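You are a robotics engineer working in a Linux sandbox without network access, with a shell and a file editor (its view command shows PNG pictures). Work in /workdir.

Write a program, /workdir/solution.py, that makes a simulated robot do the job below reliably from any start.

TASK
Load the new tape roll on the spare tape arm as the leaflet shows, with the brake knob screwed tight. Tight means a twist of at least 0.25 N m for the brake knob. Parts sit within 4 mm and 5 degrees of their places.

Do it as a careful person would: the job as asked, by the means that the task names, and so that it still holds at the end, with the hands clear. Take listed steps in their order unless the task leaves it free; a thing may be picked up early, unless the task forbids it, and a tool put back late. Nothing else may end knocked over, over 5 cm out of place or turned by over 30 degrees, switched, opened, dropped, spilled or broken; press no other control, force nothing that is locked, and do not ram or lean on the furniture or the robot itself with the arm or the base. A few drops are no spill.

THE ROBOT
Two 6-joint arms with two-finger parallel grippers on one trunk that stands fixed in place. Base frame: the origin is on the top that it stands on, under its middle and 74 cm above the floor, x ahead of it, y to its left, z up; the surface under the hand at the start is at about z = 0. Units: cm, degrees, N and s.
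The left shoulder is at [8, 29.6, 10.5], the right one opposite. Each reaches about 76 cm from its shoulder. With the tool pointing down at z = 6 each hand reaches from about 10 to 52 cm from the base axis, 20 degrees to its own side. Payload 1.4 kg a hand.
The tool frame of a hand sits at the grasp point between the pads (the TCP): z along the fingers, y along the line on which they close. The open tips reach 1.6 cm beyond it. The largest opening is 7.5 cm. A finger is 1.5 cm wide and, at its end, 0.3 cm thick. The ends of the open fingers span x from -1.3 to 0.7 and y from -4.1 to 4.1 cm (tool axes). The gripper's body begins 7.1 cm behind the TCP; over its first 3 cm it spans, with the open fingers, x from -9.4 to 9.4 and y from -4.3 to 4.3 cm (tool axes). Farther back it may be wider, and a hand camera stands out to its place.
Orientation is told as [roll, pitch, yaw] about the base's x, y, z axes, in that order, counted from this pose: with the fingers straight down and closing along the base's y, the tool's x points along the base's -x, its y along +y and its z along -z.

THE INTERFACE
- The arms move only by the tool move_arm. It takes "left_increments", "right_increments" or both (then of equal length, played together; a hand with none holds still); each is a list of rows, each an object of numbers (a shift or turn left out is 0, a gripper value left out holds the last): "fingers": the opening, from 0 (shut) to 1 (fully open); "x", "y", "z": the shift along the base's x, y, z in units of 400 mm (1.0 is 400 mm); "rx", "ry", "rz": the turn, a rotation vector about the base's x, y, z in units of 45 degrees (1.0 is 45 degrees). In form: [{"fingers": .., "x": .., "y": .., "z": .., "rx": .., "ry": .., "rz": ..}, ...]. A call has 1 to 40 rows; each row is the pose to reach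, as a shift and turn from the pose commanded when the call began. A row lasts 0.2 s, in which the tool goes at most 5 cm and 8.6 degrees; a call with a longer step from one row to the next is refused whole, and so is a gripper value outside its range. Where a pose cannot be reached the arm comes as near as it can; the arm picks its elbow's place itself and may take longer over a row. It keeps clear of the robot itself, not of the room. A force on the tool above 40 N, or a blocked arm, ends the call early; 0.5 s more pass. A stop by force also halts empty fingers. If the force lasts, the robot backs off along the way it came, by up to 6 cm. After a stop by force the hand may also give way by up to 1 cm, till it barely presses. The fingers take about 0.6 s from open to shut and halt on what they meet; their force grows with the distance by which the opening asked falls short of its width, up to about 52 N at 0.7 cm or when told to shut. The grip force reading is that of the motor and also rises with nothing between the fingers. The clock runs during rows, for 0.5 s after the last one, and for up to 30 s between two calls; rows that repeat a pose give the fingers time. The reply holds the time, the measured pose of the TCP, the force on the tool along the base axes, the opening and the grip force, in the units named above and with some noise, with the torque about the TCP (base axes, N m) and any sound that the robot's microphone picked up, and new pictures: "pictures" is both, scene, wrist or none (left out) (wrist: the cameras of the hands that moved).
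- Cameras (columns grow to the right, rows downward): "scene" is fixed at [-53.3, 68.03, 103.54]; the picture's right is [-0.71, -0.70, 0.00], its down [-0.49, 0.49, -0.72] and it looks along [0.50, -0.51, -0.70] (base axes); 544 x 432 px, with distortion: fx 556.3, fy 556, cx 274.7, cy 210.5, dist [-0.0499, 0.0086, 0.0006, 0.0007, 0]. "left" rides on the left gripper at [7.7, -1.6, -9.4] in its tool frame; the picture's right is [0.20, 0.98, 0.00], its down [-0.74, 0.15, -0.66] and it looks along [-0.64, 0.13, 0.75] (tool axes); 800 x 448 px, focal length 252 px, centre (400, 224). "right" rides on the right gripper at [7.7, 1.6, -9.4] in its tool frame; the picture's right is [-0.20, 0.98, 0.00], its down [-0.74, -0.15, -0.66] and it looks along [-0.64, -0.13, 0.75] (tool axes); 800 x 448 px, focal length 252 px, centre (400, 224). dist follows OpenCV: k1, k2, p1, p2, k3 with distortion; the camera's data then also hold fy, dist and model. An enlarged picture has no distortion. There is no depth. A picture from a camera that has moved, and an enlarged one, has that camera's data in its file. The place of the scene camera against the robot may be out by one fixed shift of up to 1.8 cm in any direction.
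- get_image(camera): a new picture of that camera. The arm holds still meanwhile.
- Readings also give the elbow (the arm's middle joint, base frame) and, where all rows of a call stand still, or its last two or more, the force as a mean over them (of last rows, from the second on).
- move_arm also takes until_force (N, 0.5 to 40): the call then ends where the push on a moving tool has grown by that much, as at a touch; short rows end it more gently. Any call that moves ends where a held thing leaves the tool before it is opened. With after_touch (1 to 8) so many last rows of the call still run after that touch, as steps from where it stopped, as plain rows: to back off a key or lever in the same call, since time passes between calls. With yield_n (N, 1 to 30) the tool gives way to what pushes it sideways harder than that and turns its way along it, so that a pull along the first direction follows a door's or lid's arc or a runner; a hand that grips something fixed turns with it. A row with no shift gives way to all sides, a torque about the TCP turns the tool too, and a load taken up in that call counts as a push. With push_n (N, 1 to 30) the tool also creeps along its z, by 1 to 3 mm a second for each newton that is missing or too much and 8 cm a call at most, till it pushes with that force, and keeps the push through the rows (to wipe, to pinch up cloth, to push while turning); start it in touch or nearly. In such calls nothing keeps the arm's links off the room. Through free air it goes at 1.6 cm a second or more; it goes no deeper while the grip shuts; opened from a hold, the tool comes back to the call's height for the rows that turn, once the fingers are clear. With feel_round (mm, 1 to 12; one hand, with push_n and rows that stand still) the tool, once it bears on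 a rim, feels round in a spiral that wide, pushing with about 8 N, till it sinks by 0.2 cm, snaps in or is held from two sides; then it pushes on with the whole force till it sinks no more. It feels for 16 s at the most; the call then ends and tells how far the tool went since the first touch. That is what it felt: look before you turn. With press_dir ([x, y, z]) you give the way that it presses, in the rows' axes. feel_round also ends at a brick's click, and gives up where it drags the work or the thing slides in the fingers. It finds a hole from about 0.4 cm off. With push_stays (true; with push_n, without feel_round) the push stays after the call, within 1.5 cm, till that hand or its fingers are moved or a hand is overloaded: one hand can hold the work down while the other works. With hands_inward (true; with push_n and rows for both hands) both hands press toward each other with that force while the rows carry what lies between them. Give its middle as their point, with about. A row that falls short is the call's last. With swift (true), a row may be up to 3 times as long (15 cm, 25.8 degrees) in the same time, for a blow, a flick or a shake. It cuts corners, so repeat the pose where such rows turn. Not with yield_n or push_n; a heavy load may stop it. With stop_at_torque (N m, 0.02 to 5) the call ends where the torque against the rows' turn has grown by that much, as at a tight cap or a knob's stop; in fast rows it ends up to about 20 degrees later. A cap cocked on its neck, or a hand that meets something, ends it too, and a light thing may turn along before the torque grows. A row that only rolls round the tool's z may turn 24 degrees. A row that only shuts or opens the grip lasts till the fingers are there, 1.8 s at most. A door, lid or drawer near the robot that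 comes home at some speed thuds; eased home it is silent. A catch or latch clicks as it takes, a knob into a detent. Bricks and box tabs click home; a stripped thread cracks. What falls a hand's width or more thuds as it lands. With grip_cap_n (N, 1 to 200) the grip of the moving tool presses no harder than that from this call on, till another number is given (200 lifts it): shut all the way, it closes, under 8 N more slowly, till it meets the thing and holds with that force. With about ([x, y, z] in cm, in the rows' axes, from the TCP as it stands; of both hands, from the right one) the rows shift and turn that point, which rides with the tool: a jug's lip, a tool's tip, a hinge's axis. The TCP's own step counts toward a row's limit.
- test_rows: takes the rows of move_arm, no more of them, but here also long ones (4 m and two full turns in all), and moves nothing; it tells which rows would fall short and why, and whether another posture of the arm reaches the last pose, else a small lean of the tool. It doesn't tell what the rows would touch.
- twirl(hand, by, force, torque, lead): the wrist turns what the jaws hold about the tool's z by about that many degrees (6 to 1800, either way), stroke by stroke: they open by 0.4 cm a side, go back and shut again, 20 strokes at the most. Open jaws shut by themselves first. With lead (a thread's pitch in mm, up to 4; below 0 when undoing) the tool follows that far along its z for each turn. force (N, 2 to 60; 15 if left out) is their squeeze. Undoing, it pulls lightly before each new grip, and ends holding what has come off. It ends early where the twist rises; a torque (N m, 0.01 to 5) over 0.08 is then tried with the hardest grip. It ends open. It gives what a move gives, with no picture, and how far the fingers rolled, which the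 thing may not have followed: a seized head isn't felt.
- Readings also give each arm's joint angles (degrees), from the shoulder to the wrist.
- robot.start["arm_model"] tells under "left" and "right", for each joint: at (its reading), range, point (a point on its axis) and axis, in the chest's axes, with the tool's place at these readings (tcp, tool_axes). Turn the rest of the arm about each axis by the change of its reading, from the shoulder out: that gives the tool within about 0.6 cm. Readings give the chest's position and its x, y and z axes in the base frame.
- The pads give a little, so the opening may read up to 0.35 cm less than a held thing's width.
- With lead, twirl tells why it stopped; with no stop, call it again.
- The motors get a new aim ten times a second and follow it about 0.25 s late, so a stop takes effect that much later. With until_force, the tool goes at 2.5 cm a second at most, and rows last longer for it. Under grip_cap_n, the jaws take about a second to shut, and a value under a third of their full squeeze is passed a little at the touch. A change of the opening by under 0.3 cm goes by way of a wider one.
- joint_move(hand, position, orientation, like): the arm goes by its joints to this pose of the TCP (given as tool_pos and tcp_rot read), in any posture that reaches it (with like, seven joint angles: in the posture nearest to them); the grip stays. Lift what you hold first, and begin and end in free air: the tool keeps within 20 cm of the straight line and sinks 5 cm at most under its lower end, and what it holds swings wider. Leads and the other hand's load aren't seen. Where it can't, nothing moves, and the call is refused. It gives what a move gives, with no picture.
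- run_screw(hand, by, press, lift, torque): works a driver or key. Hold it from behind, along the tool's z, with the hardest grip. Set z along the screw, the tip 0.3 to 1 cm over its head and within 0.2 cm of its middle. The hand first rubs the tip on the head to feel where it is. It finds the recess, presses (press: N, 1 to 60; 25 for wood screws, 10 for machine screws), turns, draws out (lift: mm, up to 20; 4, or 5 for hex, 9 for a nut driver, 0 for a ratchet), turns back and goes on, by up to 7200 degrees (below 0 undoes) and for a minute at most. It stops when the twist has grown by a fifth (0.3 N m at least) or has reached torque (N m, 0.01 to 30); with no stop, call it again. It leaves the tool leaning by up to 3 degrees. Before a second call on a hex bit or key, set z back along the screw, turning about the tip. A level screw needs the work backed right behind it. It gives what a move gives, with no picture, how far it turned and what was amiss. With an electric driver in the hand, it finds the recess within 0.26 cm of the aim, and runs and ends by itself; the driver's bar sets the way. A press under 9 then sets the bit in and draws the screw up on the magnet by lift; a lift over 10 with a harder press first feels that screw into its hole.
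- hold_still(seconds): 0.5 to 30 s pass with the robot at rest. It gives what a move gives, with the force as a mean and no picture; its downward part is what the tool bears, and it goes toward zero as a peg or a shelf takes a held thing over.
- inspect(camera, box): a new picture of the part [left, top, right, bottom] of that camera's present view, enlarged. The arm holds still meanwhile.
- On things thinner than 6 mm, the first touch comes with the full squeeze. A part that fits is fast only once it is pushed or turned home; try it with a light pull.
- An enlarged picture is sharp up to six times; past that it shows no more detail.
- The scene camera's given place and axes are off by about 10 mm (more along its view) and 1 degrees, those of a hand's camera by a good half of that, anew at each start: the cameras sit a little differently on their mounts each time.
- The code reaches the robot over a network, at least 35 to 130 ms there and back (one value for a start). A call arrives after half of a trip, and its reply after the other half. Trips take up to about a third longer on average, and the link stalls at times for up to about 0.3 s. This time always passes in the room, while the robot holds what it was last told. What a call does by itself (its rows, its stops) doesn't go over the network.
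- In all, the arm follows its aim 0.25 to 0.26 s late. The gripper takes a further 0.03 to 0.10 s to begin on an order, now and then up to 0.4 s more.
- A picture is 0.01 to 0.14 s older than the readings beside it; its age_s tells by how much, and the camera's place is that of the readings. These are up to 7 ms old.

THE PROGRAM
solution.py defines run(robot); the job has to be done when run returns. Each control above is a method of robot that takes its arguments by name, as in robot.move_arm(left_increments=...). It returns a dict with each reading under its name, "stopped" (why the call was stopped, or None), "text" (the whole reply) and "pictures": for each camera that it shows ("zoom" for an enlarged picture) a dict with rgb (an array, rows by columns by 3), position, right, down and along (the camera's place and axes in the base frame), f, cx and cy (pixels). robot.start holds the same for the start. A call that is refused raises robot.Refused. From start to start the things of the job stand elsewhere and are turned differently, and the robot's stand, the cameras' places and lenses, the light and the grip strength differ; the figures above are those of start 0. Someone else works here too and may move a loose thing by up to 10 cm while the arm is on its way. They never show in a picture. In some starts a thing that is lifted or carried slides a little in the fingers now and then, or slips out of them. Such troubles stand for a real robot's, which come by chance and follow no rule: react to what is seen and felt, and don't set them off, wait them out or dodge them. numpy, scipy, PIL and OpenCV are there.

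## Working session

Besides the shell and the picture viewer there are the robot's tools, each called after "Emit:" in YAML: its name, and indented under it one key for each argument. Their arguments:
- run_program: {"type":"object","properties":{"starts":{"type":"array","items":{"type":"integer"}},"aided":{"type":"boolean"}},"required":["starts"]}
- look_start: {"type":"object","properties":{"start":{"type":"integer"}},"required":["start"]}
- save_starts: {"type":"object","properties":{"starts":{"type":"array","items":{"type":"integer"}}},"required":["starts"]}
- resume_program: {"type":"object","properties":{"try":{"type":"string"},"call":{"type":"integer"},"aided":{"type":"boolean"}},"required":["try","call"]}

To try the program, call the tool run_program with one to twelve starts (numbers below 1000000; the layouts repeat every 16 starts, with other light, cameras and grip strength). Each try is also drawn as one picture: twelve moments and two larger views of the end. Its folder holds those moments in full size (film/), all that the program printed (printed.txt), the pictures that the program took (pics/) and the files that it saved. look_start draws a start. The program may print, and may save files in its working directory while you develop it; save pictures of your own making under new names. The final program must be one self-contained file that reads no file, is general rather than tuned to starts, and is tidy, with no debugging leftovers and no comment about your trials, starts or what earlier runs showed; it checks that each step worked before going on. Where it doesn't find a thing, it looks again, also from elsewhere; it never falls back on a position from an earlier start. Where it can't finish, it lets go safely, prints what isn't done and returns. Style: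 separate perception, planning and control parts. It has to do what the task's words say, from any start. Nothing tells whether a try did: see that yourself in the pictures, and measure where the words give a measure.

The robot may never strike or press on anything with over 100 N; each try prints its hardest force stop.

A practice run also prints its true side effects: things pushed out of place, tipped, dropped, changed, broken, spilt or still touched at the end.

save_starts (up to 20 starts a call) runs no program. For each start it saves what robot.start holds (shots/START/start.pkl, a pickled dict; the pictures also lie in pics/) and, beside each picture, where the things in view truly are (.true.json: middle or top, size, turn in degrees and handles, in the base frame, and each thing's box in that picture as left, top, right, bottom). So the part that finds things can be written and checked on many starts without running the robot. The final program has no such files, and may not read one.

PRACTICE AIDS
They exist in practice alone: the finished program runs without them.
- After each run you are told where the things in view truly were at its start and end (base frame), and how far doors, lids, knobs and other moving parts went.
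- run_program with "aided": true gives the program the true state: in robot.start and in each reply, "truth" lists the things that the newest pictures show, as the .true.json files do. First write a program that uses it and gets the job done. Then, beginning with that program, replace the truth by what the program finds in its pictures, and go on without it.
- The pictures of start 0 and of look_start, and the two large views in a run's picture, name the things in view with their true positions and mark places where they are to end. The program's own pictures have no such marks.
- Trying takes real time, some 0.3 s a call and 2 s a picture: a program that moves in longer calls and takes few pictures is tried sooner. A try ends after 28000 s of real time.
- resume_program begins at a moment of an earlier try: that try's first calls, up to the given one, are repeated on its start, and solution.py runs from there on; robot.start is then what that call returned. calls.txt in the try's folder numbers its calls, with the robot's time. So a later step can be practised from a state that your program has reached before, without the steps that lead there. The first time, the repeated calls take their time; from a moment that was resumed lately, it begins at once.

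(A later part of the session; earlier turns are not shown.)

```bash
cd /workdir && cat src/c_perception.py
```

```text
# ======================================================================================
# Perception: one filter holds the arms' calibration and the places of all things
# ======================================================================================

ON_TABLE = np.r_[1, 1, 0.01, 0.1 * DEG, 0.1 * DEG, 3 * DEG]     # doubt about a thing that stands on the table
ON_SPINDLE = np.r_[0.15, 0.15, 0.4, 2 * DEG, 2 * DEG, 0]        # about one that was let go on the spindle
ANY_WAY = np.r_[1, 1, 1, 6 * DEG, 6 * DEG, 6 * DEG]             # about one that lies anyhow
SLIDE = np.r_[0.25, 0.03, 0.25, 0.3 * DEG, 3 * DEG, 0.3 * DEG]  # how a held part can slide between the pads


class World:
    """An extended Kalman filter over poses.

    Per arm it holds where the arm stands, the offsets of its joints, the play in them and how
    its camera sits.  Per thing it holds a pose relative to what carries it: the table (None),
    a hand or the tape arm.  The table top is the plane z = 0.
    """

    def __init__(self, start):
        self.chain = {hand: Chain(start, hand) for hand in HANDS}
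        self.q, self.gap, self.value, self.parent = {}, {}, {}, {}
        keys = [*product(HANDS, ("stand", "offset", "play", "mount")), *THINGS]
        self.slot = {key: slice(6 * k, 6 * k + 6) for k, key in enumerate(keys)}
        self.covariance = np.zeros((6 * len(keys),) * 2)
        self.read(start)
        for hand in HANDS:
            picture = start["pictures"][hand]
            axes = Rotation.from_matrix(np.array([picture[k] for k in ("right", "down", "along")]).T).as_matrix()
            self.value[hand, "mount"] = inverse(motor_pose(start, hand)) @ frame(picture["position"], axes)
            self.value[hand, "stand"] = np.eye(4)
            self.value[hand, "offset"], self.value[hand, "play"] = np.zeros(6), np.zeros(6)
        self.doubt_calibration(1.0)

    def forget(self, key, spread):
        rows = self.slot[key]
        self.covariance[rows], self.covariance[:, rows] = 0, 0
        self.loosen(key, spread)

    def loosen(self, key, spread, about=np.eye(4)):
        """Add doubt to a pose, along and round the axes of the frame `about` within it."""
        root = adjoint(about) * spread
        self.covariance[self.slot[key], self.slot[key]] += root @ root.T

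    def doubt_calibration(self, share):
        for hand in HANDS:
            self.forget((hand, "stand"), share * np.r_[1.5, 1.5, 1.5, 0.7 * DEG, 0.7 * DEG, 0])
            self.forget((hand, "offset"), share * np.radians([1.2, 1, 1, 3, 2, 2]))
            self.forget((hand, "mount"), share * np.r_[[0.45] * 3, [0.7 * DEG] * 3])
            self.forget((hand, "play"), np.full(6, 0.12 * DEG))

    def read(self, reply):
        """Take in the arms' readings; the play in a joint is new once the joint has moved."""
        for hand, chain in self.chain.items():
            q = chain.solve(motor_pose(reply, hand), np.radians(reply[hand + "_joint angles"])[chain.moving])[0]
            if hand in self.q:
                moved = np.abs(q - self.q[hand]).max()
                kept = np.exp(-moved / (20 * DEG)) * (0.9 if moved > 0.05 * DEG else 1)
                rows = self.slot[hand, "play"]
                self.value[hand, "play"] *= kept
                self.covariance[rows] *= kept
                self.covariance[:, rows] *= kept
                play = 0.25 if self.parent.get("roll") == hand else 0.12
                self.loosen((hand, "play"), np.full(6, play * DEG * np.sqrt(1 - kept ** 2)))
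                self.loosen((hand, "offset"), np.full(6, 0.02 * DEG * (1 - kept)))
            self.q[hand], self.gap[hand] = q, reply[hand + "_finger_gap"]

    def put(self, name, parent, pose, spread):
        """Start afresh with a thing at `pose` relative to `parent`."""
        self.parent[name], self.value[name] = parent, pose
        self.forget(name, np.multiply(spread, (1, 1, 1, 1, 1, THINGS[name].period > 0)))

    def turn(self, name, angle):
        """Turn the belief about a thing round its own axis."""
        rows, back = self.slot[name], adjoint(spin(-angle))
        self.value[name] = self.value[name] @ spin(angle)
        self.covariance[rows] = back @ self.covariance[rows]
        self.covariance[:, rows] = self.covariance[:, rows] @ back.T

    def save(self):
        return deepcopy((self.value, self.parent, self.covariance))

    def restore(self, saved):
        self.value, self.parent, self.covariance = saved

    def lose(self, name):
        self.parent.pop(name, None)

    def on(self, parent):
        return [name for name, carrier in self.parent.items() if carrier == parent and name != "arm"]

    def stands(self, name):
        """Whether a thing stands upright on the table."""
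        return self.parent.get(name, name) is None and lean(self.value[name]) < 2 * DEG and self.value[name][2, 3] < 0.3

    def hand_over(self, name, parent, spread):
        self.put(name, parent, inverse(self.pose(parent)) @ self.pose(name), spread)

    def hold_to(self, name, pose, spread):
        """Update with the knowledge that a thing has about `pose`, whatever its turn."""
        miss = inverse(self.value[name]) @ pose @ spin(heading(self.value[name]))
        information = np.diag(np.r_[np.square(spread) ** -1.0, 0])
        self.absorb(name, self.parent[name], information, information @ twist_of(miss), np.zeros((6, 6)))

    @contextmanager
    def supposing(self, **places):
        """For planning: as if some things had another (parent, pose)."""
        parents, values = dict(self.parent), dict(self.value)
        for name, (parent, pose) in places.items():
            self.parent[name], self.value[name] = parent, pose
        try:
            yield
        finally:
            self.parent, self.value = parents, values

    def joint_error(self, hand):
        return self.value[hand, "offset"] + self.value[hand, "play"]

    def arm(self, hand, q=None):
        """The true tool pose and joint places of an arm whose motors read `q`."""
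        tool, joints, _ = self.chain[hand].forward((self.q[hand] if q is None else q) + self.joint_error(hand))
        return self.value[hand, "stand"] @ tool, carry(self.value[hand, "stand"], joints)

    def posture(self, hand, poses, seed):
        """What the motors must read for the tool to be truly at `poses`, and the margin to their limits."""
        chain, error = self.chain[hand], self.joint_error(hand)
        q, margin = chain.solve(inverse(self.value[hand, "stand"]) @ poses, seed + error)
        inside = np.minimum(q - error - chain.limits[:, 0], chain.limits[:, 1] - q + error).min(-1)
        return q - error, np.where(np.isfinite(margin), inside, margin)

    def balls(self, hand, q=None, gap=None):
        return robot_balls(*self.arm(hand, q), self.gap[hand] if gap is None else gap)

    def pose(self, key):
        """The pose of a hand, of a thing or of a camera (hand, "mount")."""
        if key is None:
            return np.eye(4)
        if key in HANDS:
            return self.arm(key)[0]
        return self.pose(self.parent[key] if key in THINGS else key[0]) @ self.value[key]

    def rates(self, key):
        """How that pose moves, as a twist in the base frame, with each value of the filter."""
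        if key in THINGS or isinstance(key, tuple):
            rates = self.rates(self.parent[key] if key in THINGS else key[0])
            rates[:, self.slot[key]] = adjoint(self.pose(key))
            return rates
        rates = np.zeros((6, len(self.covariance)))
        if key is not None:
            _, points, axes = self.chain[key].forward(self.q[key] + self.joint_error(key))
            stand = adjoint(self.value[key, "stand"])
            rates[:, self.slot[key, "stand"]] = stand
            rates[:, self.slot[key, "offset"]] = rates[:, self.slot[key, "play"]] = \
                stand @ np.c_[np.cross(points, axes), axes].T
        return rates

    def relative_rates(self, key, other):
        """How `key` moves against `other`, as a twist in its own frame."""
        return adjoint(inverse(self.pose(key))) @ (self.rates(key) - self.rates(other))

    def uncertainty(self, key, other):
        rates = self.relative_rates(key, other)
        return rates @ self.covariance @ rates.T

    def absorb(self, key, other, information, pull, noise):
        """Update with a measured twist of `key` against `other`, given in information form."""
        rates = self.relative_rates(key, other)
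        cross = self.covariance @ rates.T
        gain = cross @ inverse(np.eye(6) + information @ (rates @ cross + noise))
        self.covariance -= gain @ information @ cross.T
        self.covariance = (self.covariance + self.covariance.T) / 2
        step = gain @ pull
        for name, value in self.value.items():
            change = step[self.slot[name]]
            self.value[name] = value + change if value.ndim == 1 else value @ nudge(change)


def motor_pose(reply, hand):
    axes = Rotation.from_euler("xyz", reply[hand + "_tcp_rot"], degrees=True).as_matrix() @ np.diag([-1.0, 1, -1])
    return frame(reply[hand + "_tool_pos"], axes)


class View:
    """A picture of a hand's camera, with the arms' postures when it was taken."""

    def __init__(self, hand, picture, reply, tint=1.0):
        self.hand, self.reply, self.camera = hand, reply, (hand, "mount")
        self.focal, self.centre = picture["f"], np.array([picture["cx"], picture["cy"]])
        self.rgb = picture["rgb"].astype(np.float32) * np.float32(tint)
        self.size = np.array(self.rgb.shape[1::-1])
        self.slopes = {}

    def project(self, points):
        return self.centre + self.focal * points[..., :2] / np.maximum(points[..., 2:], 0.1)

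    def rays(self, pixels):
        return np.c_[(pixels - self.centre) / self.focal, np.ones(len(pixels))]

    def grid(self, step):
        return np.stack(np.meshgrid(*(np.arange(0, n, step) for n in self.size)), -1)

    def inside(self, pixels, border=3):
        return ((pixels > border) & (pixels < self.size - border)).all(-1)

    def flow(self, pose, points):
        """The pixels of a thing's points, and how they move with a twist of the thing."""
        seen = carry(pose, points)
        lens = np.zeros((len(points), 2, 3))
        lens[:, 0, 0] = lens[:, 1, 1] = 1
        lens[:, :, 2] = -seen[:, :2] / seen[:, 2:]
        lens = lens @ pose[:3, :3] * (self.focal / seen[:, 2, None, None])
        return self.project(seen), np.concatenate([lens, np.cross(points[:, None], lens)], 2)

    def slope(self, blur):
        """The colour gradient, scaled so that it gives the height of a step."""
        if blur not in self.slopes:
            soft = cv2.GaussianBlur(self.rgb, (0, 0), blur) * (np.hypot(blur, 1) * 2.5 / 8)
            self.slopes[blur] = np.dstack([cv2.Sobel(soft, -1, 1, 0), cv2.Sobel(soft, -1, 0, 1)])
        return self.slopes[blur]


def finger_solids(gap):
    return [(shift(y=side * gap / 2), solid) for side in (1, -1) for solid in FINGERS[side]]


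def body_solids(world, key):
    """(pose in the body, solid) for a thing, or for the fingers of a hand."""
    return finger_solids(world.gap[key]) if key in HANDS else [(np.eye(4), solid) for solid in THINGS[key].solids]


def trace(world, view, pixels, moved=None):
    """What the camera should see at each pixel: the solid (None: table), whether that is sure, and its depth.

    `moved` gives a body and the pose relative to the camera that it is to be tried at.
    """
    camera = inverse(world.pose(view.camera))
    rays = view.rays(pixels)
    depth, seen = np.full(len(rays), np.inf), np.full(len(rays), None)
    for key in (*world.parent, view.hand):
        pose = moved[1] if moved and moved[0] == key else camera @ world.pose(key)
        for place, solid in body_solids(world, key) + [(np.eye(4), PALM)] * (key == view.hand):
            local = inverse(pose @ place)
            reach = solid.hit(local[:3, 3], rays @ local[:3, :3].T)
            seen[reach < depth] = solid
            depth = np.minimum(depth, reach)
    sure = seen != PALM
    own_links = (column[:ARM_BALLS] for column in world.balls(view.hand))
    for centres, radii in (world.balls(other_hand(view.hand)), own_links, (MAST_BALLS[:, :3], MAST_BALLS[:, 3])):
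        centres = carry(camera, centres)
        along = unit(rays) @ centres.T
        sure &= ~(((centres ** 2).sum(1) - along ** 2 < (radii + 0.15) ** 2) & (along > 0)
                  & (along - radii < (depth * length(rays))[:, None] + 0.5)).any(1)
    return seen, sure, depth


def other_hand(hand):
    return HANDS[1 - HANDS.index(hand)]


class Outline:
    """The edges of a body that a view should show, if the body has `pose` against the camera."""

    def __init__(self, world, view, key, pose):
        eye = inverse(pose)[:3, 3]
        size = 4.0 if key in HANDS else min(THINGS[key].radius, 6.0)
        found = []
        for place, solid in body_solids(world, key):
            local = pose @ place
            points, tangents = solid.edges(eye - place[:3, 3], max(size / 14, 2 * length(eye) / view.focal))
            seen = carry(local, points)
            pixels = view.project(seen)
            normals = unit(view.project(carry(local, points + 0.01 * tangents)) - pixels)[:, ::-1] * (1, -1)
            step = normals * (0.004 * view.focal / seen[:, 2:])
            plus, minus = (np.isfinite(solid.hit(eye - place[:3, 3], view.rays(pixels + s) @ local[:3, :3]))
                           for s in (step, -step))
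            keep = (plus != minus) & (seen[:, 2] > 3) & view.inside(pixels, 6)
            inward = np.where(plus, 1, -1)[:, None]
            into = inward * unit(np.cross(tangents, points + place[:3, 3] - eye))
            points = points + into * solid.bevel * (np.abs(into[:, 2]) + length(into[:, :2]) - 1)[:, None]
            found.append([column[keep] for column in
                          (carry(place, points), pixels, inward * normals, np.full(len(keep), solid))])
        points, pixels, normals, owners = (np.concatenate(column) for column in zip(*found))
        solids, sure, _ = trace(world, view, np.vstack([pixels + 1.5 * normals, pixels - 1.5 * normals]), (key, pose))
        inner, outer = np.array([getattr(solid, "colour", None) or TABLE for solid in solids], float).reshape(2, -1, 3)
        contrast, shading = inner - outer, unit(inner + outer)
        keep = (solids[:len(points)] == owners) & sure.reshape(2, -1).all(0) & (length(contrast) > 55)
        if key in THINGS:
            keep &= points[:, 2] > THINGS[key].shadow
        self.points, self.normals, self.owners = points[keep], normals[keep], owners[keep]
        # Where the hue tells the two sides apart, a mere change of brightness counts for little.
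        weights = (contrast - 0.85 * shading * (contrast * shading).sum(1, keepdims=True))[keep]
        self.weights = weights / (weights * contrast[keep]).sum(1, keepdims=True)

    def __len__(self):
        return len(self.points)


def search_outline(view, outline, pose, prior):
< truncated lines 298-374 >
...wist = prior @ np.linalg.solve(np.eye(6) + information @ prior, pull)
    return Match(twist, information, pull, len(outline), np.mean((strength > 0.25) * np.exp(-miss ** 2 / 4)))


def model_noise(pose):
    """How far a fitted pose is off for reasons that more edge points cannot cure."""
    sight = inverse(pose)[:3, 3]
    noise = np.diag(np.r_[[0.015] * 3, [0.15 * DEG] * 3] ** 2)
    noise[:3, :3] += 0.004 ** 2 * np.outer(sight, sight)
    return noise


def track(world, view, key, any_turn=False):
    """Refine a body from a view.  Gives the quality of the fit; 0: it is not there; None: the view cannot tell."""
    pose = inverse(world.pose(view.camera)) @ world.pose(key)
    noise = model_noise(pose)
    turns = [0.0]
    if any_turn and THINGS[key].period:
        turns = wrap(np.arange(0, THINGS[key].period - 1e-6, 12 * DEG), THINGS[key].period)
        world.loosen(key, (0, 0, 0, 0, 0, 6 * DEG))
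    prior = world.uncertainty(key, view.camera) + noise
    matches = []
    for turn in turns:
        back = adjoint(spin(-turn))
        match = match_outline(world, view, key, pose @ spin(turn), back @ prior @ back.T)
        if match:
            matches.append((match.quality, turn, match))
    if not matches:
        return None
    quality, turn, match = max(matches, key=lambda m: m[0])
    if quality < (THINGS[key].least_match if key in THINGS else 0.6):
        return 0.0
    if turn:
        world.turn(key, turn)
    world.absorb(key, view.camera, match.information, match.pull, model_noise(pose @ spin(turn)))
    return quality


def hue_maps(rgb):
    """For each hue of the job's things, how much each pixel has it (0 to 1)."""
    def above(x, low, high):
        return np.clip((x - low) / (high - low), 0, 1)

    red, green, blue = np.moveaxis(np.log(cv2.GaussianBlur(rgb, (0, 0), 0.7) + 10), 2, 0)
    redness, yellowness = red - green, green - blue
    return {"red": above(redness, 0.7, 1.0),
            "orange": above(yellowness, 0.6, 0.9) * above(redness, 0.1, 0.25),
            "brown": (above(redness, 0.25, 0.4) * above(redness, 1.1, 0.85) * above(yellowness, 0.85, 0.6)
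                      * above(yellowness, 0.05, 0.2)),
            "black": above(green, 4.3, 4.0) * above(redness, 0.45, 0.25),
            "dark": above(green, 4.6, 4.25) * above(redness, 0.45, 0.25),
            "brass": above(red - blue, 0.45, 0.7)}


def free_pixels(world, view):
    """The part of a picture that the robot itself does not cover."""
    grid = view.grid(6)
    solids, sure, _ = trace(world, view, grid.reshape(-1, 2) + 3.0)
    free = sure & np.array([getattr(solid, "colour", None) != FINGER_GREY for solid in solids])
    free = cv2.erode(free.reshape(grid.shape[:2]).astype(np.uint8), np.ones((3, 3)))
    return cv2.resize(free, tuple(view.size.tolist()), interpolation=cv2.INTER_NEAREST).astype(np.float32)


CELL, WORK_AREA = 0.25, np.array([(-8.0, -82.0), (68.0, 82.0)])


def from_above(world, view, image, height):
    """An image laid on the level plane at `height`, as a map of the work area (x along columns)."""
    plane = inverse(world.pose(view.camera)) @ np.array(
        [[CELL, 0, WORK_AREA[0, 0]], [0, CELL, WORK_AREA[0, 1]], [0, 0, height], [0, 0, 1]])
    lens = np.array([[view.focal, 0, view.centre[0] - 0.5], [0, view.focal, view.centre[1] - 0.5], [0, 0, 1]])
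    columns, rows = np.diff(WORK_AREA, axis=0)[0].astype(int) * round(1 / CELL)
    laid = cv2.warpPerspective(image, lens @ plane[:3], (columns, rows), flags=cv2.INTER_LINEAR | cv2.WARP_INVERSE_MAP)
    depth = plane[2, 0] * np.arange(columns) + plane[2, 1] * np.arange(rows)[:, None] + plane[2, 2]
    return laid * (depth > 3).astype(np.float32).reshape(depth.shape + (1,) * (laid.ndim - 2))


def table_tint(world, view):
    """The gains that give the table its usual colour in this view; None if too little of it shows."""
    front = np.s_[int(30 / CELL):int(134 / CELL), int(18 / CELL):int(50 / CELL)]
    free = from_above(world, view, free_pixels(world, view), 0)[front] > 0.99
    if free.sum() * CELL ** 2 < 400:
        return None
    return TABLE / np.median(from_above(world, view, view.rgb, 0)[front][free], axis=0)


def ring_mean(image, valid, radii):
    """For each cell of a map, the mean of the valid cells in a ring round it, and the share that is valid."""
    n = int(radii[1] / CELL)
    r = np.hypot(*np.ogrid[-n:n + 1, -n:n + 1]) * CELL
    kernel = ((r >= radii[0]) & (r <= radii[1])).astype(np.float32)
    total, weight = (cv2.filter2D(layer, -1, kernel / kernel.sum(), borderType=cv2.BORDER_CONSTANT)
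                     for layer in (image * valid, valid))
    return total / np.maximum(weight, 1e-3), weight


def peaks_of(score, least):
    """(score, place, cell) for the peaks of a map, highest first."""
    cells = zip(*np.nonzero((score == maximum_filter(score, int(6 / CELL))) & (score > least)))
    return sorted(((score[cell], WORK_AREA[0] + CELL * np.flip(cell), cell) for cell in cells), key=lambda p: -p[0])


def sightings(world, view, names):
    """Where a view shows what may be the named things, standing on the table: (score, name, pixel)."""
    hues, free = hue_maps(view.rgb), free_pixels(world, view)
    camera = world.pose(view.camera)
    found = []
    for name in names:
        hue, height, body, halo = THINGS[name].patch
        valid = from_above(world, view, free, height)

        def share(hue, radii):
            mean, weight = ring_mean(from_above(world, view, hues[hue], height), valid, radii)
            return np.where(weight > 0.6, mean, np.nan)

        score = share(hue, body) - share(hue, halo)
        if name == "knob":
            score *= np.clip(share("brass", (0.3, 0.8)) * 3, 0, 1)
        for peak, (x, y), _ in peaks_of(np.nan_to_num(score), 0.4):
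            if length((x, y) - camera[:2, 3]) < 2.5 * (camera[2, 3] - height):
                found.append((peak, name, view.project(carry(inverse(camera), [(x, y, height)]))[0]))
    return found


def pin(world, view, name, pixel):
    """Update with the pixel at which a thing's patch was sighted, if it fits what is known."""
    pose = inverse(world.pose(view.camera)) @ world.pose(name)
    patch = np.array([(0, 0, THINGS[name].patch[1])])
    (expected,), (flow,) = view.flow(pose, patch)
    blur = 0.6 * view.focal / length(pose[:3, 3])
    miss = pixel - expected
    spread = flow @ world.uncertainty(name, view.camera) @ flow.T + blur ** 2 * np.eye(2)
    if pose[2, 3] > 3 and miss @ np.linalg.solve(spread, miss) < 16:
        world.absorb(name, view.camera, flow.T @ flow / blur ** 2, flow.T @ miss / blur ** 2, np.zeros((6, 6)))


def within_another(world, name):
    """Whether a thing's place is taken by another part on the table."""
    return any(length((world.pose(other) - world.pose(name))[:2, 3]) < THINGS[other].radius
               for other in world.on(None) if other != name)


def locate(world, views, names):
    """Find things on the table afresh.  A sighting counts once the outline fits there.  Gives those not found."""
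    seen = []
    for view in views:
        world.read(view.reply)
        seen += [(*sighting, view) for sighting in sightings(world, view, names)]
    seen.sort(key=lambda sighting: -sighting[0])
    for name in names:
        world.lose(name)
        own = [(pixel, view) for _, what, pixel, view in seen if what == name]
        for pixel, view in own[:6]:
            world.read(view.reply)
            before = world.save()
            camera = world.pose(view.camera)
            ray = camera[:3, :3] @ view.rays(pixel[None])[0]
            x, y, _ = camera[:3, 3] + ray * (THINGS[name].patch[1] - camera[2, 3]) / ray[2]
            world.put(name, None, shift(x, y), (10, 10, 0.01, 0.1 * DEG, 0.1 * DEG, 0))
            pin(world, view, name, pixel)
            if not within_another(world, name) and track(world, view, name, any_turn=True):
                break
            world.restore(before)
        for pixel, view in own * (name in world.parent):
            world.read(view.reply)
            pin(world, view, name, pixel)
    world.read(views[-1].reply)
    return [name for name in names if name not in world.parent]


def calibrate(world, views):
    """Fit the arms to views of the whole table, starting from what the sightings gave."""
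    for share in (0.5, 0.25):
        world.doubt_calibration(share)
        for name in world.parent:
            world.forget(name, (2 * share, 2 * share, 0.01, 0.1 * DEG, 0.1 * DEG, 3 * DEG * (THINGS[name].period > 0)))
        for view in views:
            world.read(view.reply)
            for key in (view.hand, *world.parent):
                track(world, view, key)
            view.slopes.clear()


# Parts that have fallen may lie anywhere and any way up.  Their hue gives a place, then a rough pose.

HUE_OF = {BLACK: "dark", RED: "red", ORANGE: "orange", BRASS: "brass"}
LOOK_ALIKE = {"dark": (BLACK, SLATE, FINGER_GREY), "red": (RED,), "orange": (ORANGE,), "brass": ()}


def hue_votes(world, view, name, pixels):
    """For each solid of a part, votes of some pixels (-1 to 1) on whether it shows there.

    Where the robot is in the way or a known thing has that hue, the vote is 0.  Also gives the depth of what is known.
    """
    hues = hue_maps(view.rgb)
    known, sure, depth = trace(world, view, pixels + 0.5)
    votes = {}
    for colour in {solid.colour for solid in THINGS[name].solids} & set(HUE_OF):
        explained = np.array([getattr(solid, "colour", None) in LOOK_ALIKE[HUE_OF[colour]] for solid in known])
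        votes[colour] = (2 * hues[HUE_OF[colour]][pixels[:, 1], pixels[:, 0]] - 1) * (sure & ~explained)
    return np.array([votes.get(solid.colour, 0.0 * sure) for solid in THINGS[name].solids]), depth


def likely_places(world, views, name):
    """Points at which wide views agree on a blob of a part's hue and size, the likeliest first."""
    thing, levels = THINGS[name], np.arange(1.5, 13, 2.5)
    main = next(k for k, solid in enumerate(thing.solids) if solid.colour in HUE_OF)
    maps = 0
    for view in views:
        world.read(view.reply)
        grid = view.grid(2)
        votes = hue_votes(world, view, name, grid.reshape(-1, 2))[0][main].reshape(grid.shape[:2])
        votes = cv2.resize(votes.astype(np.float32), tuple(view.size.tolist()))
        layers = np.dstack([np.maximum(votes, 0), np.abs(votes)])
        maps = maps + np.array([from_above(world, view, layers, height) for height in levels])
    scores = []
    for ayes, cast in maps.transpose(0, 3, 1, 2):
        (body, witnesses), (halo, _) = (ring_mean(ayes / np.maximum(cast, 1e-3), cast, thing.size * np.array(radii))
                                        for radii in ((0, 0.75), (1.2, 1.6)))
        scores.append((body - halo) * np.clip(witnesses - 1, 0, 1))
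    heights = levels[np.argmax(scores, axis=0)]
    return [np.r_[place, heights[cell]] for _, place, cell in peaks_of(np.max(scores, axis=0), 0.2)]


def likely_poses(world, views, name, place):
    """The poses near a place that explain the hues in close views best: one for each way up."""
    thing, random = THINGS[name], np.random.default_rng(0)
    samples = []
    for view in views:
        world.read(view.reply)
        camera, pixels = world.pose(view.camera), view.grid(4).reshape(-1, 2)
        rays = view.rays(pixels + 0.5) @ camera[:3, :3].T
        near = np.flatnonzero(length(np.cross(place - camera[:3, 3], unit(rays))) < thing.size + 2)
        near = random.permutation(near)[:4000 // len(views)]
        if len(near):
            votes, depth = hue_votes(world, view, name, pixels[near])
            samples.append((np.tile(camera[:3, 3], (len(near), 1)), rays[near], votes.T, depth))
    eyes, rays, votes, depth = (np.concatenate(column) for column in zip(*samples))
    foot = shift(z=-thing.height / 2)

    def misfit(middle):
        local = inverse(middle @ foot)
        origins, directions = carry(local, eyes), rays @ local[:3, :3].T
        reach = np.array([solid.hit(origins, directions) for solid in thing.solids])
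        return -votes[np.arange(len(votes)), reach.argmin(0)][reach.min(0) < depth + 0.5].sum()

    def improve(middle, step):
        simplex = np.vstack([np.zeros(6), step * np.diag([1, 1, 1, 0.3, 0.3, 0.3])])
        best = minimize(lambda twist: misfit(middle @ nudge(twist)), np.zeros(6), method="Nelder-Mead",
                        options=dict(initial_simplex=simplex, maxfev=160))
        return middle @ nudge(best.x)

    anyhow = [frame(place, axes) for axes in Rotation.random(150, random_state=0).as_matrix()]
    upright = [shift(*place[:2], thing.height / 2) @ spin(turn) for turn in np.radians(range(0, 120, 20))]
    starts = sorted(anyhow, key=misfit)[:6] + [min(upright, key=misfit)]
    best = improve(min((improve(start, 1.0) for start in starts), key=misfit), 0.5)
    flips = [improve(best @ frame((0, 0, z), turned((np.pi, 0, 0))), 0.5) for z in (0, 0.4 - thing.height)]
    return [middle @ foot for middle in (best, min(flips, key=misfit))]


def support_gap(world, name):
    """How far a loose part floats above what lies under it, or is sunk into the table."""
    points = carry(world.pose(name), THINGS[name].skeleton)
    gaps = [solid.distance(carry(inverse(world.pose(other)), points)).min()
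            for other in world.parent if other != name for solid in THINGS[other].solids]
    return abs(min([points[:, 2].min(), *gaps]))


def locate_fallen(world, views, name, place):
    """Find a part near a place, any way up.  It counts as found if its outline fits most of the close views."""
    fits = []
    for pose in likely_poses(world, views, name, place):
        before = world.save()
        for doubt in (0.6, 0.3):
            world.put(name, None, pose, doubt * ANY_WAY)
            qualities = []
            for view in views:
                world.read(view.reply)
                qualities.append(track(world, view, name))
                view.slopes.clear()
            pose = world.pose(name)
        qualities = [quality for quality in qualities if quality is not None]
        if np.count_nonzero(qualities) >= max(2, len(qualities) / 2):
            fits.append((np.mean(qualities) - 0.3 * max(support_gap(world, name) - 0.3, 0), pose))
        world.restore(before)
    if fits:
        come_to_rest(world, name, max(fits, key=lambda fit: fit[0])[1])


def come_to_rest(world, name, pose):
    """Enter a part at a pose: on the spindle, standing on the table, or lying anyhow."""
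    if name == "roll" and lean(pose) > 90 * DEG:        # its two sides are alike
        pose = pose @ frame((0, 0, THINGS[name].height), turned((np.pi, 0, 0)))
    world.put(name, None, pose, 0.3 * ANY_WAY)
    if length((pose - world.pose("arm"))[:2, 3]) < 1.2 and lean(pose) < 12 * DEG:
        world.hand_over(name, "arm", 0.2 * ANY_WAY)
    elif lean(pose) < 4 * DEG and pose[2, 3] < 0.6:
        world.put(name, None, shift(*pose[:2, 3]) @ spin(heading(pose)), 0.4 * ON_TABLE)
```

```bash
cd /workdir && sed -n 295,378p src/c_perception.py
```

```text
def search_outline(view, outline, pose, prior):
    """The twist, within the prior, that lays the outline best on the picture's edges."""
    some = np.linspace(0, len(outline) - 1, min(len(outline), 110)).astype(int)
    pixels, flow = view.flow(pose, outline.points[some])
    normals, weights = outline.normals[some], outline.weights[some]
    across, along = ((n[:, :, None] * weights[:, None, :]).reshape(-1, 6).astype(np.float32)
                     for n in (normals, normals[:, ::-1] * (1, -1)))
    root = np.linalg.cholesky(prior + 1e-10 * np.eye(6))
    _, effect, mix = np.linalg.svd((flow @ root).reshape(-1, 6) / np.sqrt(len(some)), full_matrices=False)
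    basis = root @ mix.T
    flow = (flow @ basis).reshape(-1, 6)
    random = np.random.default_rng(0)
    tries = random.normal(size=(int(np.clip(60 * effect[0], 200, 2000)), 6)) * 1.4
    tries[0] = 0
    for blur in [b for b in (9, 6, 6, 4, 4) if b < effect[0] / 2.5] + [2.5, 2.5, 1.5, 1.5]:
        at = pixels + (tries @ flow.T).reshape(len(tries), -1, 2)
        whole = np.clip(at, 0, view.size - 1).astype(int)
        slope = view.slope(blur)[whole[..., 1], whole[..., 0]]
        match = np.einsum("tpc,pc->tp", slope, across) - np.abs(np.einsum("tpc,pc->tp", slope, along))
        score = (np.clip(match, -0.1, 0.6) * view.inside(at, 0)).mean(1) * 120 - (tries ** 2).sum(1) / 2
        best = tries[np.argsort(-score)[:12]]
        spread = np.minimum(0.6, 0.8 * blur / np.maximum(effect, 1e-6))
        tries = np.vstack([best, np.repeat(best, 25, 0) + random.normal(size=(300, 6)) * spread])
    return basis @ best[0]


def find_edges(view, outline, pixels, reach):
    """For each point of the outline: how far along its normal the edge is, and how strong.

    Sheen and shadow change colours, so any sharp edge counts; one of the expected colours counts more.
    """
    steps = np.arange(-reach - 0.5, reach + 0.75, 0.5)
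    at = pixels[:, None] + outline.normals[:, None] * steps[:, None] - 0.5
    slope = cv2.remap(view.slope(0.8), *at.astype(np.float32).transpose(2, 0, 1), cv2.INTER_LINEAR)
    across, along = (np.einsum("psac,pa->psc", slope.reshape(*at.shape, 3), direction)
                     for direction in (outline.normals, outline.normals[:, ::-1] * (1, -1)))
    expected = np.einsum("psc,pc->ps", across, outline.weights)
    plain = 0.5 * np.tanh(np.maximum(length(across) - 2 * length(along), 0) / 20)
    profile = np.maximum(expected, plain * (expected > -0.2))
    before, here, after = profile[:, :-2], profile[:, 1:-1], profile[:, 2:]
    peaks = np.clip(here, 0, 0.9) * ((here >= before) & (here > after))
    best = (peaks * np.exp(-0.5 * (steps[1:-1] / reach) ** 2)).argmax(1)
    before, here, after, strength = (x[np.arange(len(best)), best] for x in (before, here, after, peaks))
    vertex = np.clip(0.25 * (before - after) / (before - 2 * here + after - 1e-9), -0.25, 0.25)
    return steps[best + 1] + vertex, strength


@dataclass
class Match:
    twist: np.ndarray
    information: np.ndarray
    pull: np.ndarray
    count: int          # edge points that should show
    quality: float      # the share of them that do


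def match_outline(world, view, key, pose, prior):
    """Fit a body to a view, starting from `pose` against the camera; None if too little of it shows."""
    outline = Outline(world, view, key, pose)
    if len(outline) < 20:
        return None
    twist = search_outline(view, outline, pose, prior)
    for reaches in ((4, 3), (2.5, 2, 2)):
        outline = Outline(world, view, key, pose @ nudge(twist))
        if len(outline) < 20:
            return None
        tolerance = 0.45 + 0.015 * view.focal / np.median(carry(pose, outline.points)[:, 2])
        for reach in reaches:
            pixels, flow = view.flow(pose @ nudge(twist), outline.points)
            rates = np.einsum("pa,pak->pk", outline.normals, flow)
            offsets, strength = find_edges(view, outline, pixels, reach * tolerance)
            offsets += rates @ twist
            for _ in range(3):
                miss = (offsets - rates @ twist) / tolerance
                weight = (strength > 0.25) / (1 + miss ** 2) / tolerance ** 2 * min(1, 80 / len(outline))
                information = rates.T @ (rates * weight[:, None])
                pull = rates.T @ (weight * offsets)
                twist = prior @ np.linalg.solve(np.eye(6) + information @ prior, pull)
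    return Match(twist, information, pull, len(outline), np.mean((strength > 0.25) * np.exp(-miss ** 2 / 4)))


def model_noise(pose):
```

```bash
cd /workdir && cat src/d_planning.py
```

```text
# ======================================================================================
# Planning: grips, places to look from, and ways that keep clear
# ======================================================================================

# Postures, the same for both arms: on the way up, for looking over the table, and for waiting.
RAISED = np.radians((-10, -25, 85, 80, 90, 0))
SURVEY = np.radians([(turn, -5, 68, 83, 52, 112) for turn in (50, 20, -15, -50)])
SURVEY_AGAIN = np.radians([(turn, -25, 95, 80, 90, 0) for turn in (85, 55, 25, -5, -35, -65)])
WATCH = np.radians((-30, -5, 68, 83, 52, 112))
HOVER = SPINDLE_TIP + 1.6       # height of a part's underside as it comes over the spindle
FRONT = 37.0                    # beyond this the leaflet may stand, leaning back
STEP = 7.5 * DEG                # between the grips that are tried at the spindle
SPINDLE_TURNS, TABLE_TURNS = STEP * np.arange(-8, 9), 2 * STEP * np.arange(-7, 8)
START_STEPS = 5                 # steps by which the knob is started on its thread
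ELBOW_ROOM = 2.5                # that a part needs beside it to be taken
LIMIT_MARGIN = 3 * DEG
JOINT_COST = np.array([1.0, 1.0, 0.8, 0.6, 0.5, 0.3])

OBSTACLES = {name: [Tube(thing.radius, 0, thing.height)] for name, thing in THINGS.items()}
OBSTACLES["hub"] = [Tube(4.8, 0, 0.3), Tube(3.8, 0, 4.7), Tube(1.3, 0, 6.6)]
OBSTACLES["disc"] = THINGS["disc"].solids
OBSTACLES["arm"] = [box((-2.8, 20), (-3, 3), (0, 3.4)), box((7, 17), (-5.5, 5.5), (0, 2.5)), Tube(0.6, 0, SPINDLE_TIP)]


def load_balls(name):
    """Balls that fill a carried part, in its own frame."""
    layers = {"hub": ((4.0, 0.8, 0.85, 16), (2.0, 0.8, 0.85, 8), (0, 0.8, 0.85, 1), (2.0, 3.0, 1.9, 6)),
              "roll": ((6.0, 2.3, 2.4, 16), (7.1, 1.0, 1.1, 24), (4.8, 1.0, 1.1, 16)),
              "disc": ((4.4, 0.8, 0.85, 16), (2.4, 0.8, 0.85, 9), (0, 1.0, 1.05, 1)),
              "knob": ((1.2, 1.15, 1.2, 6), (0, 1.15, 1.2, 1))}[name]
    return np.vstack([np.c_[ring(r, z, count), np.full(count, size)] for r, z, size, count in layers])


def tallest(world):
    """The height of the tallest part that is not mounted or held; it may be pushed anywhere."""
    return max((THINGS[name].height for name in ORDER if world.parent.get(name) is None), default=0)


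def loaded_balls(world, hand, postures, gap=None):
    """Balls that fill an arm and what it holds, for some postures."""
    centres, radii = world.balls(hand, postures, gap)
    for name in world.on(hand):
        load = load_balls(name)
        centres = np.concatenate([centres, carry(world.arm(hand, postures)[0] @ world.value[name], load[:, :3])], -2)
        radii = np.r_[radii, load[:, 3]]
    return centres, radii


def outreach(world, hand, postures):
    """For each posture, how far forward a board that leans back must stand to be clear of the arm and its load."""
    centres, radii = loaded_balls(world, hand, postures)
    x, z = centres[..., 0] + radii, centres[..., 2]
    return np.where(z - radii < 28, x - 0.5 * z, 0).max(-1)


def clearance(world, hand, postures, gap=None, skip=(), others=None, floor=0.0):
    """For each posture, how far the arm and its load stay from everything else.

    Things named in `skip` don't count.  `others` are the postures of the other arm to keep clear of.
    The fingers and the load keep above the height `floor`.  Without one they are taken to be guided
    by close looks, and may come near the table and nearer to things.
    """
    centres, radii = loaded_balls(world, hand, postures, gap)
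    upper_arm, moving, beyond_wrist = slice(6), slice(2, None), slice(len(LINKS), None)

    def apart(these, other_centres, other_radii):
        gaps = length(centres[..., these, None, :] - other_centres[..., None, :, :]) - other_radii
        return (gaps - radii[these, None]).min((-1, -2))

    heights = centres[..., 2] - radii
    room = [heights[..., 2:BULKY_BALLS].min(-1) if floor is None else heights[..., moving].min(-1) - floor,
            apart(moving, MAST_BALLS[:, :3], MAST_BALLS[:, 3]),
            apart(beyond_wrist, centres[..., upper_arm, :], radii[upper_arm]) - 1.5]
    for q in [None] if others is None else others:
        room.append(apart(moving, *world.balls(other_hand(hand), q)) - 1.0)
    if floor is None:
        radii[BULKY_BALLS:ALL_BALLS] -= 0.5
    for name, parent in world.parent.items():
        if parent != hand and name not in skip:
            local = carry(inverse(world.pose(name)), centres[..., moving, :])
            room += [(solid.distance(local) - radii[moving]).min(-1) for solid in OBSTACLES[name]]
    return np.min(room, axis=0)


def find_way(world, hand, goal, margin=2.5):
    """Postures from where the arm is to `goal`, joined by joint moves that keep clear."""
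    start = world.q[hand]
    ends = np.array([start, goal])
    floor = tallest(world)
    end_room, end_places = clearance(world, hand, ends, floor=floor), world.arm(hand, ends)[0][:, :3, 3]
    end_fronts = outreach(world, hand, ends)

    def clear(postures):
        away = length(world.arm(hand, postures)[0][:, None, :3, 3] - end_places)
        needed = np.minimum((end_room - 0.3 + 0.12 * away).min(1), margin)
        front = np.maximum((end_fronts + 0.5 - 0.12 * away).max(1), FRONT)
        return (clearance(world, hand, postures, floor=floor) > needed) & (outreach(world, hand, postures) < front)

    def passable(a, b):
        return clear(np.linspace(a, b, int(np.abs(b - a).max() / (1.5 * DEG)) + 3)).all()

    if passable(start, goal):
        return [goal]
    random = np.random.default_rng(1)
    limits = world.chain[hand].limits + (LIMIT_MARGIN, -LIMIT_MARGIN)
    for spread in (0.6, 1.0, 2.0):
        share = np.clip(random.uniform(-0.4, 1.4, (300, 1)), 0, 1)
        detour = spread * random.normal(size=(300, 6)) * np.radians([8, 16, 14, 12, 6, 6])
        nodes = np.clip(start + share * (goal - start) + detour, *limits.T)
        nodes = np.vstack([ends, nodes[clear(nodes)][:120]])
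        cost = length((nodes[:, None] - nodes) * JOINT_COST) + 0.05
        checked = np.zeros(cost.shape, bool)
        for _ in range(400):
            before = shortest_path(cost, indices=0, return_predecessors=True)[1]
            if before[1] < 0:
                break
            route = [1]
            while route[0] != 0:
                route.insert(0, before[route[0]])
            for a, b in zip(route, route[1:]):
                if not checked[a, b] and not passable(nodes[a], nodes[b]):
                    cost[a, b] = cost[b, a] = np.inf
                    break
                checked[a, b] = checked[b, a] = True
            else:
                return list(nodes[route[1:]])
    raise Setback(f"no clear way for the {hand} arm")


def on_spindle(world, height):
    return world.pose("arm") @ shift(z=height)


def off_axis(world, pose):
    """How far a pose is from the spindle's axis."""
    return length((pose - world.pose("arm"))[:2, 3])


@dataclass
class Grip:
    """How a hand holds a part: pointing toward `azimuth`, and leaning by `tilt` against the part's axis."""
    name: str
    hand: str
    tilt: float
    side: int = 1       # where the fingers take the part by its wall: on which side
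    azimuth: float = 0.0
    reference: np.ndarray = field(default_factory=frame)    # the frame in which the azimuth counts

    def hold(self):
        tilt = round(self.tilt / DEG)
        return min(THINGS[self.name].holds, key=lambda hold: abs(tilt - np.clip(tilt, *hold.tilts)))

    def opening(self):
        return min(THINGS[self.name].grip_width + self.hold().play, FULL_GAP)

    def pose(self, place):
        """The tool's pose when the part has the pose `place`, whose turn does not count."""
        hold = self.hold()
        axes = turned((0, 0, self.azimuth)) @ turned((0, -self.tilt, 0)) @ np.diag([-1.0, 1, -1])
        tool = shift(z=hold.height) @ frame(axes=axes) @ shift(0, self.side * hold.offset, hold.beyond - FINGERTIP)
        return unspun(place, self.reference) @ tool

    def approach(self, world, place):
        """The pose, above whatever stands about, from which the fingers go straight in."""
        tool = self.pose(place)
        tip = (tool @ shift(z=FINGERTIP))[2, 3]
        rise = max(THINGS[self.name].span(place)[1], tallest(world)) + 2.8 - tip
        if off_axis(world, place) < 3 and lean(place) < 12 * DEG:
            return shift(z=max(rise, SPINDLE_TIP + 1.5 - tip)) @ tool
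        return tool @ shift(z=-min(rise / max(-tool[2, 2], 0.1), 12))

    def way_in(self, world, place):
        return [self.pose(place), *between(self.pose(place), self.approach(world, place), 3)]

    def lifted(self, world, place):
        """The pose to which a part is lifted from `place`."""
        thing = THINGS[self.name]
        if place[2, 3] < 0.3 and lean(place) < 2 * DEG:
            return shift(z=2) @ self.approach(world, place)
        clear = HOVER if off_axis(world, place) < thing.radius + 3 else tallest(world) + 2
        return shift(z=max(clear - thing.span(place)[0], 4)) @ self.pose(place)


def carrying_pose(world, grip, place):
    """The tool's pose that puts the part, as it truly sits in the fingers, at `place`."""
    held = world.value[grip.name]
    return unspun(place, grip.pose(place) @ held) @ inverse(held)


def bearing(world, hand, place):
    """The direction from an arm's foot to a place."""
    dx, dy, _ = place[:3, 3] - world.arm(hand)[1][0]
    return np.arctan2(dy, dx)


def posture_for(world, hand, poses, place):
    """Postures for tool poses near `place`, in the arm's usual bend, and their margins."""
    inward = world.chain[hand].axes[0, 2]
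    return world.posture(hand, poses, np.r_[inward * bearing(world, hand, place), np.radians([15, 85, 60, 90, 0])])


def rate_grips(world, grips, place, poses_of, skip):
    """The costs of some grips of one style, each of which must pass `poses_of(grip)` (infinite: not possible)."""
    hand, opening = grips[0].hand, grips[0].opening()
    poses = np.array([poses_of(grip) for grip in grips])
    q, margin = posture_for(world, hand, poses, place)
    margin = margin.min(1)
    corners = [(x, side * (opening / 2 + 0.3), z) for z, *edges in FINGER[:, :3] for x in edges for side in (1, -1)]
    able = (margin > LIMIT_MARGIN) & (carry(poses, corners)[..., 2].min((1, 2)) > 0.2)
    costs = np.full(len(grips), np.inf)
    if able.any():
        q = q[able]
        room = clearance(world, hand, q, opening, skip, [WATCH], floor=None).min(1)
        cost = (2 * np.maximum(1 - margin[able] / (12 * DEG), 0) + 3 * np.maximum(1 - room / 3, 0)
                + np.maximum(45 * DEG - q[..., 2].min(1), 0)
                + np.maximum(outreach(world, hand, q).max(1) - FRONT, 0) / 3)
        costs[able] = np.where(room > 0.8, cost, np.inf)
    return costs


def rate_fan(world, style, place, turns, poses_of, skip):
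    """The grips of one style, turned by `turns` from the bearing, and their costs."""
    ahead = bearing(world, style.hand, place)
    grips = [replace(style, azimuth=ahead + turn) for turn in turns]
    return grips, rate_grips(world, grips, place, poses_of, skip) + np.abs(turns) / (60 * DEG)


def table_grip(world, style, place):
    """The best grip of a style for taking or leaving a part at a place on the table: (cost, grip)."""
    grips, costs = rate_fan(world, style, place, TABLE_TURNS, lambda grip: grip.way_in(world, place), [style.name])
    return costs.min(), grips[costs.argmin()]


def spindle_grips(world, style, heights):
    """The grips of a style that can hold a part on the spindle at all of `heights`, and their costs."""
    places = [on_spindle(world, height) for height in heights]
    grips, costs = rate_fan(world, style, places[0], SPINDLE_TURNS, lambda grip: list(map(grip.pose, places)),
                            [*world.on("arm"), style.name, "arm"])
    if style.name == "roll":        # the finger in its core has to go down between two ribs of the hub
        finger = np.array([grip.azimuth for grip in grips]) + style.side * 82 * DEG
        from_gap = np.abs(wrap(finger - heading(world.pose("hub")) - 60 * DEG, 120 * DEG))
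        costs += np.where(from_gap < 22 * DEG, from_gap / (20 * DEG), np.inf)
    return grips, costs


def spindle_grip(world, style):
    """The best grip of a style for lowering a part onto the spindle: (cost, grip)."""
    grips, costs = spindle_grips(world, style, (HOVER + 1.5 * (style.name == "roll"), THINGS[style.name].seat - 0.5))
    if style.name == "knob":        # it has to be turned onto the thread before the fingers let go
        costs += np.r_[[np.inf] * START_STEPS, costs[:-START_STEPS]] / 2
    return costs.min(), grips[costs.argmin()]


def grip_styles(name, tilts=range(5, 50, 5)):
    """(cost, style) for the ways of holding a part at some tilts."""
    styles = (Grip(name, hand, tilt * DEG, side) for hand, tilt, side in product(HANDS, tilts, (1, -1)))
    return [(abs(style.tilt / DEG - 20) / 15, style) for style in styles if style.side == 1 or style.hold().offset]


def mishap_cost(grip, failed):
    """What makes a grip less welcome after others like it have failed."""
    return sum(1.5 if other.side == grip.side and abs(other.tilt - grip.tilt) < 7 * DEG else 0.5
               for other in failed if (other.name, other.hand) == (grip.name, grip.hand))


def cheapest(plans):
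    """The rest of the (cost, ...) tuple with the least cost; None if none is possible."""
    cost, *plan = min(plans, key=lambda plan: plan[0], default=(np.inf,))
    return plan if np.isfinite(cost) else None


def mounting_styles(world, name):
    """(cost, grip at the spindle) for every style in which a part can be mounted."""
    rated = [(cost, *spindle_grip(world, style)) for cost, style in grip_styles(name)]
    return [(cost + more, grip) for cost, more, grip in rated if np.isfinite(more)]


def plan_transfer(world, name, failed):
    """The grips with which one hand can take a part and mount it; None if no hand can."""
    plans = []
    for cost, at_spindle in mounting_styles(world, name):
        on_table = world.parent[name] is None
        more, at_start = table_grip(world, at_spindle, world.pose(name)) if on_table else (0, at_spindle)
        plans.append((cost + more + mishap_cost(at_start, failed), at_start, at_spindle))
    return cheapest(plans)


def rescue_grips(world, name):
    """(cost, grip) for the ways of taking a part that lies anyhow; the cheap ones can set it most nearly upright."""
    place, holds = world.pose(name), THINGS[name].holds
    level = place @ spin(np.arctan2(place[2, 1], place[2, 0]))      # its y axis is level
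    tilts = sorted({tilt for hold in holds for tilt in range(hold.tilts[0], hold.tilts[1] + 1, 5)})
    rated = []
    for cost, style in grip_styles(name, tilts):
        grips = [replace(style, azimuth=azimuth, reference=level) for azimuth in np.radians(range(0, 360, 15))]
        _, askew, steep = np.array([grip.pose(place)[2, :3] for grip in grips]).T
        usable = np.flatnonzero((steep < -0.5) & ((np.abs(askew) < 0.3) | (style.hold() is holds[0])))
        grips = [grips[k] for k in usable]
        if grips:
            costs = rate_grips(world, grips, place,
                               lambda grip: [*grip.way_in(world, place), grip.lifted(world, place)], [name])
            rated += zip(cost + costs + 3 * np.abs(askew[usable]), grips)
    return rated


def plan_rescue(world, name, failed):
    """The grip with which to take a part that is astray, on the spindle or elsewhere; None if there is none."""
    rated = (mounting_styles if world.parent[name] == "arm" else rescue_grips)(world, name)
    plan = cheapest((cost + mishap_cost(grip, failed), grip) for cost, grip in rated)
    return plan and plan[0]


def mounted_before(name):
    """The places that the parts before `name` will have, for `World.supposing`."""
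    return {earlier: ("arm", shift(z=THINGS[earlier].seat)) for earlier in ORDER[:ORDER.index(name)]}


def in_the_way(world, name):
    """The later parts that lie too near the spindle to be lifted once `name` is on it."""
    count = ORDER.index(name) + 1
    widest = max(THINGS[mounted].radius for mounted in ORDER[:count])
    return [later for later in ORDER[count:]
            if off_axis(world, world.pose(later)) < widest + THINGS[later].radius + ELBOW_ROOM]


def crowding(world, name):
    """The other parts close beside or over one; for any of them on the spindle, the topmost there."""
    middles = {part: THINGS[part].middle(world.pose(part)) for part in ORDER if part in world.parent}
    near = [other for other in middles if other != name
            and length((middles[other] - middles[name])[:2]) < THINGS[other].radius + THINGS[name].radius + ELBOW_ROOM
            and THINGS[other].span(world.pose(other))[1] > middles[name][2]]
    topmost = max(world.on("arm"), key=ORDER.index, default=None)
    return [topmost if world.parent[other] == "arm" else other for other in near]


def free_spots(world, name):
    """Places on the table with room all round for a part, nearest first."""
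    radius = THINGS[name].radius
    spots = np.array([(x, y, 1.0) for x in np.arange(14, FRONT - radius - 2, 3) for y in np.arange(-45, 46, 3)])
    room = [length(spots[:, :2] - world.pose("arm")[:2, 3]) - THINGS["roll"].radius - 2,
            *(length(spots[:, :2] - world.arm(hand)[1][0, :2]) - 9 for hand in HANDS)]
    for other in ["arm", *world.on(None)]:
        if other != name:
            room += [solid.distance(carry(inverse(world.pose(other)), spots)) for solid in OBSTACLES[other]]
    spots = spots[np.min(room, axis=0) > radius + 4.5]
    return [shift(x, y) for x, y, _ in spots[np.argsort(length(spots - world.pose(name)[:3, 3]))]]


def plan_relay(world, name, failed):
    """Two grips and a spot: moving a part there lets one hand mount it in its turn.  None if there are none."""
    takes = [(cost, *table_grip(world, style, world.pose(name))) for cost, style in grip_styles(name)]
    takes = [(cost + more + mishap_cost(grip, failed), grip) for cost, more, grip in takes if np.isfinite(more)]
    takes.sort(key=lambda take: take[0])
    later = {earlier: place for earlier, place in mounted_before(name).items() if world.parent.get(earlier) != "arm"}
    with world.supposing(**later):
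        styles = sorted(mounting_styles(world, name), key=lambda style: style[0])[:4]
    for limit in (1.5, np.inf):
        for spot in free_spots(world, name)[:80]:
            with world.supposing(**later, **{name: (None, spot)}):
                if min((table_grip(world, style, spot)[0] for _, style in styles), default=np.inf) >= limit:
                    continue
            for _, at_table in takes[:6]:
                cost, at_spot = table_grip(world, at_table, spot)
                if cost < 2 * limit:
                    return at_table, at_spot, spot
    return None


def resting_pose(grip, spot, slant):
    """The pose of a part that touches the table at a spot while it leans by `slant` about the closing line."""
    pose = spot @ frame(axes=turned(slant * grip.pose(spot)[:3, 1]))
    return shift(z=-THINGS[grip.name].span(pose)[0]) @ pose


def plan_set_down(world, name):
    """A grip and a pose on the table in which a held part can be left as nearly upright as the hand allows."""
    held = world.value[name]
    style = Grip(name, world.parent[name], np.arctan2(-held[0, 2], -held[2, 2]), 1 if held[1, 3] < 0 else -1)
    spots = free_spots(world, name)[:120:3]
    slants = dict.fromkeys(style.tilt - np.clip(style.tilt, -most, most) for most in np.radians(range(65, 20, -4)))
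    for slant, spot in product(slants, spots):
        def poses_of(grip):
            place = resting_pose(grip, spot, slant)
            return [*(carrying_pose(world, grip, shift(z=z) @ place) for z in (0, tallest(world) + 3)),
                    grip.approach(world, place)]

        grips, costs = rate_fan(world, style, spot, TABLE_TURNS, poses_of, [name])
        if costs.min() < 5:
            return grips[costs.argmin()], resting_pose(grips[costs.argmin()], spot, slant)
    raise Setback(f"no free place for the {THINGS[name].title}")


def plan_strokes(world):
    """The grip in the middle of the widest easy arc for turning the knob, and how far that reaches to each side."""
    plans = []
    for cost, style in grip_styles("knob"):
        grips, low = spindle_grips(world, style, (THREAD_START + 0.5, THINGS["knob"].seat - 0.5))
        _, high = spindle_grips(world, style, (HOVER,))
        plans += [(cost + high[k] + low[k - n:k + n + 1].max() - n, grips[k], n * STEP)
                  for n in range(3, 9) for k in range(n, len(grips) - n)]
    if not cheapest(plans):
        raise Setback("no hand can turn the knob")
    return cheapest(plans)


def viewpoint(world, hand, points, elevation, others=None, across=None):
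    """A posture from which a hand's camera has `points` in clear sight, from about `elevation`.

    It keeps clear of the other arm at `others`, and looks across the level direction `across`.
    """
    random = np.random.default_rng(2)
    q = random.uniform(*np.radians([(-70, -70, 40, -20, 45, -110), (110, 45, 140, 84, 135, 110)]), (30000, 6))
    mount = world.value[hand, "mount"]
    tool = world.arm(hand, q)[0]
    eyes = (tool @ mount)[:, :3, 3]
    sight = np.mean(points, 0) - eyes
    rise = np.arcsin(-unit(sight)[:, 2])
    cost = (np.abs(rise - elevation) / (12 * DEG) + np.abs(length(sight) - 22) / 6
            + length((q - world.q[hand]) * JOINT_COST) / 1.5)
    if across is not None:
        cost += 3 * np.abs(unit(sight[:, :2]) @ unit(across[:2]))
    in_tool = np.einsum("npi,nij->npj", points - tool[:, None, :3, 3], tool[:, :3, :3])
    seen = carry(inverse(mount), in_tool)
    framed = np.flatnonzero((np.abs(seen[..., :2]) < seen[..., 2:] * (1.35, 0.8)).all((1, 2)))
    framed = framed[np.argsort(cost[framed])][:4000]
    rays = (in_tool[framed] - mount[:3, 3]).reshape(-1, 3)
    hidden = np.isfinite(HAND_SHADE.hit(mount[:3, 3], rays)).reshape(len(framed), -1).any(1)
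    best = framed[~hidden][:700]
    for other in [None] if others is None else others:
        centres, radii = (column[:BULKY_BALLS] for column in world.balls(other_hand(hand), other))
        lines = points - eyes[best, None]
        along = np.einsum("npi,nbi->npb", lines, centres - eyes[best, None])
        share = np.clip(along / (lines ** 2).sum(-1)[..., None], 0, 1)
        miss = length(eyes[best, None, None] + share[..., None] * lines[:, :, None] - centres)
        cost[best] += 5 * (miss < radii).any(2).mean(1)
    best = best[(clearance(world, hand, q[best], others=others, floor=tallest(world)) > 3.5)
                & (outreach(world, hand, q[best]) < FRONT)]
    if not len(best):
        raise Setback(f"no place for the {hand} camera to look from")
    return q[best[cost[best].argmin()]]
```

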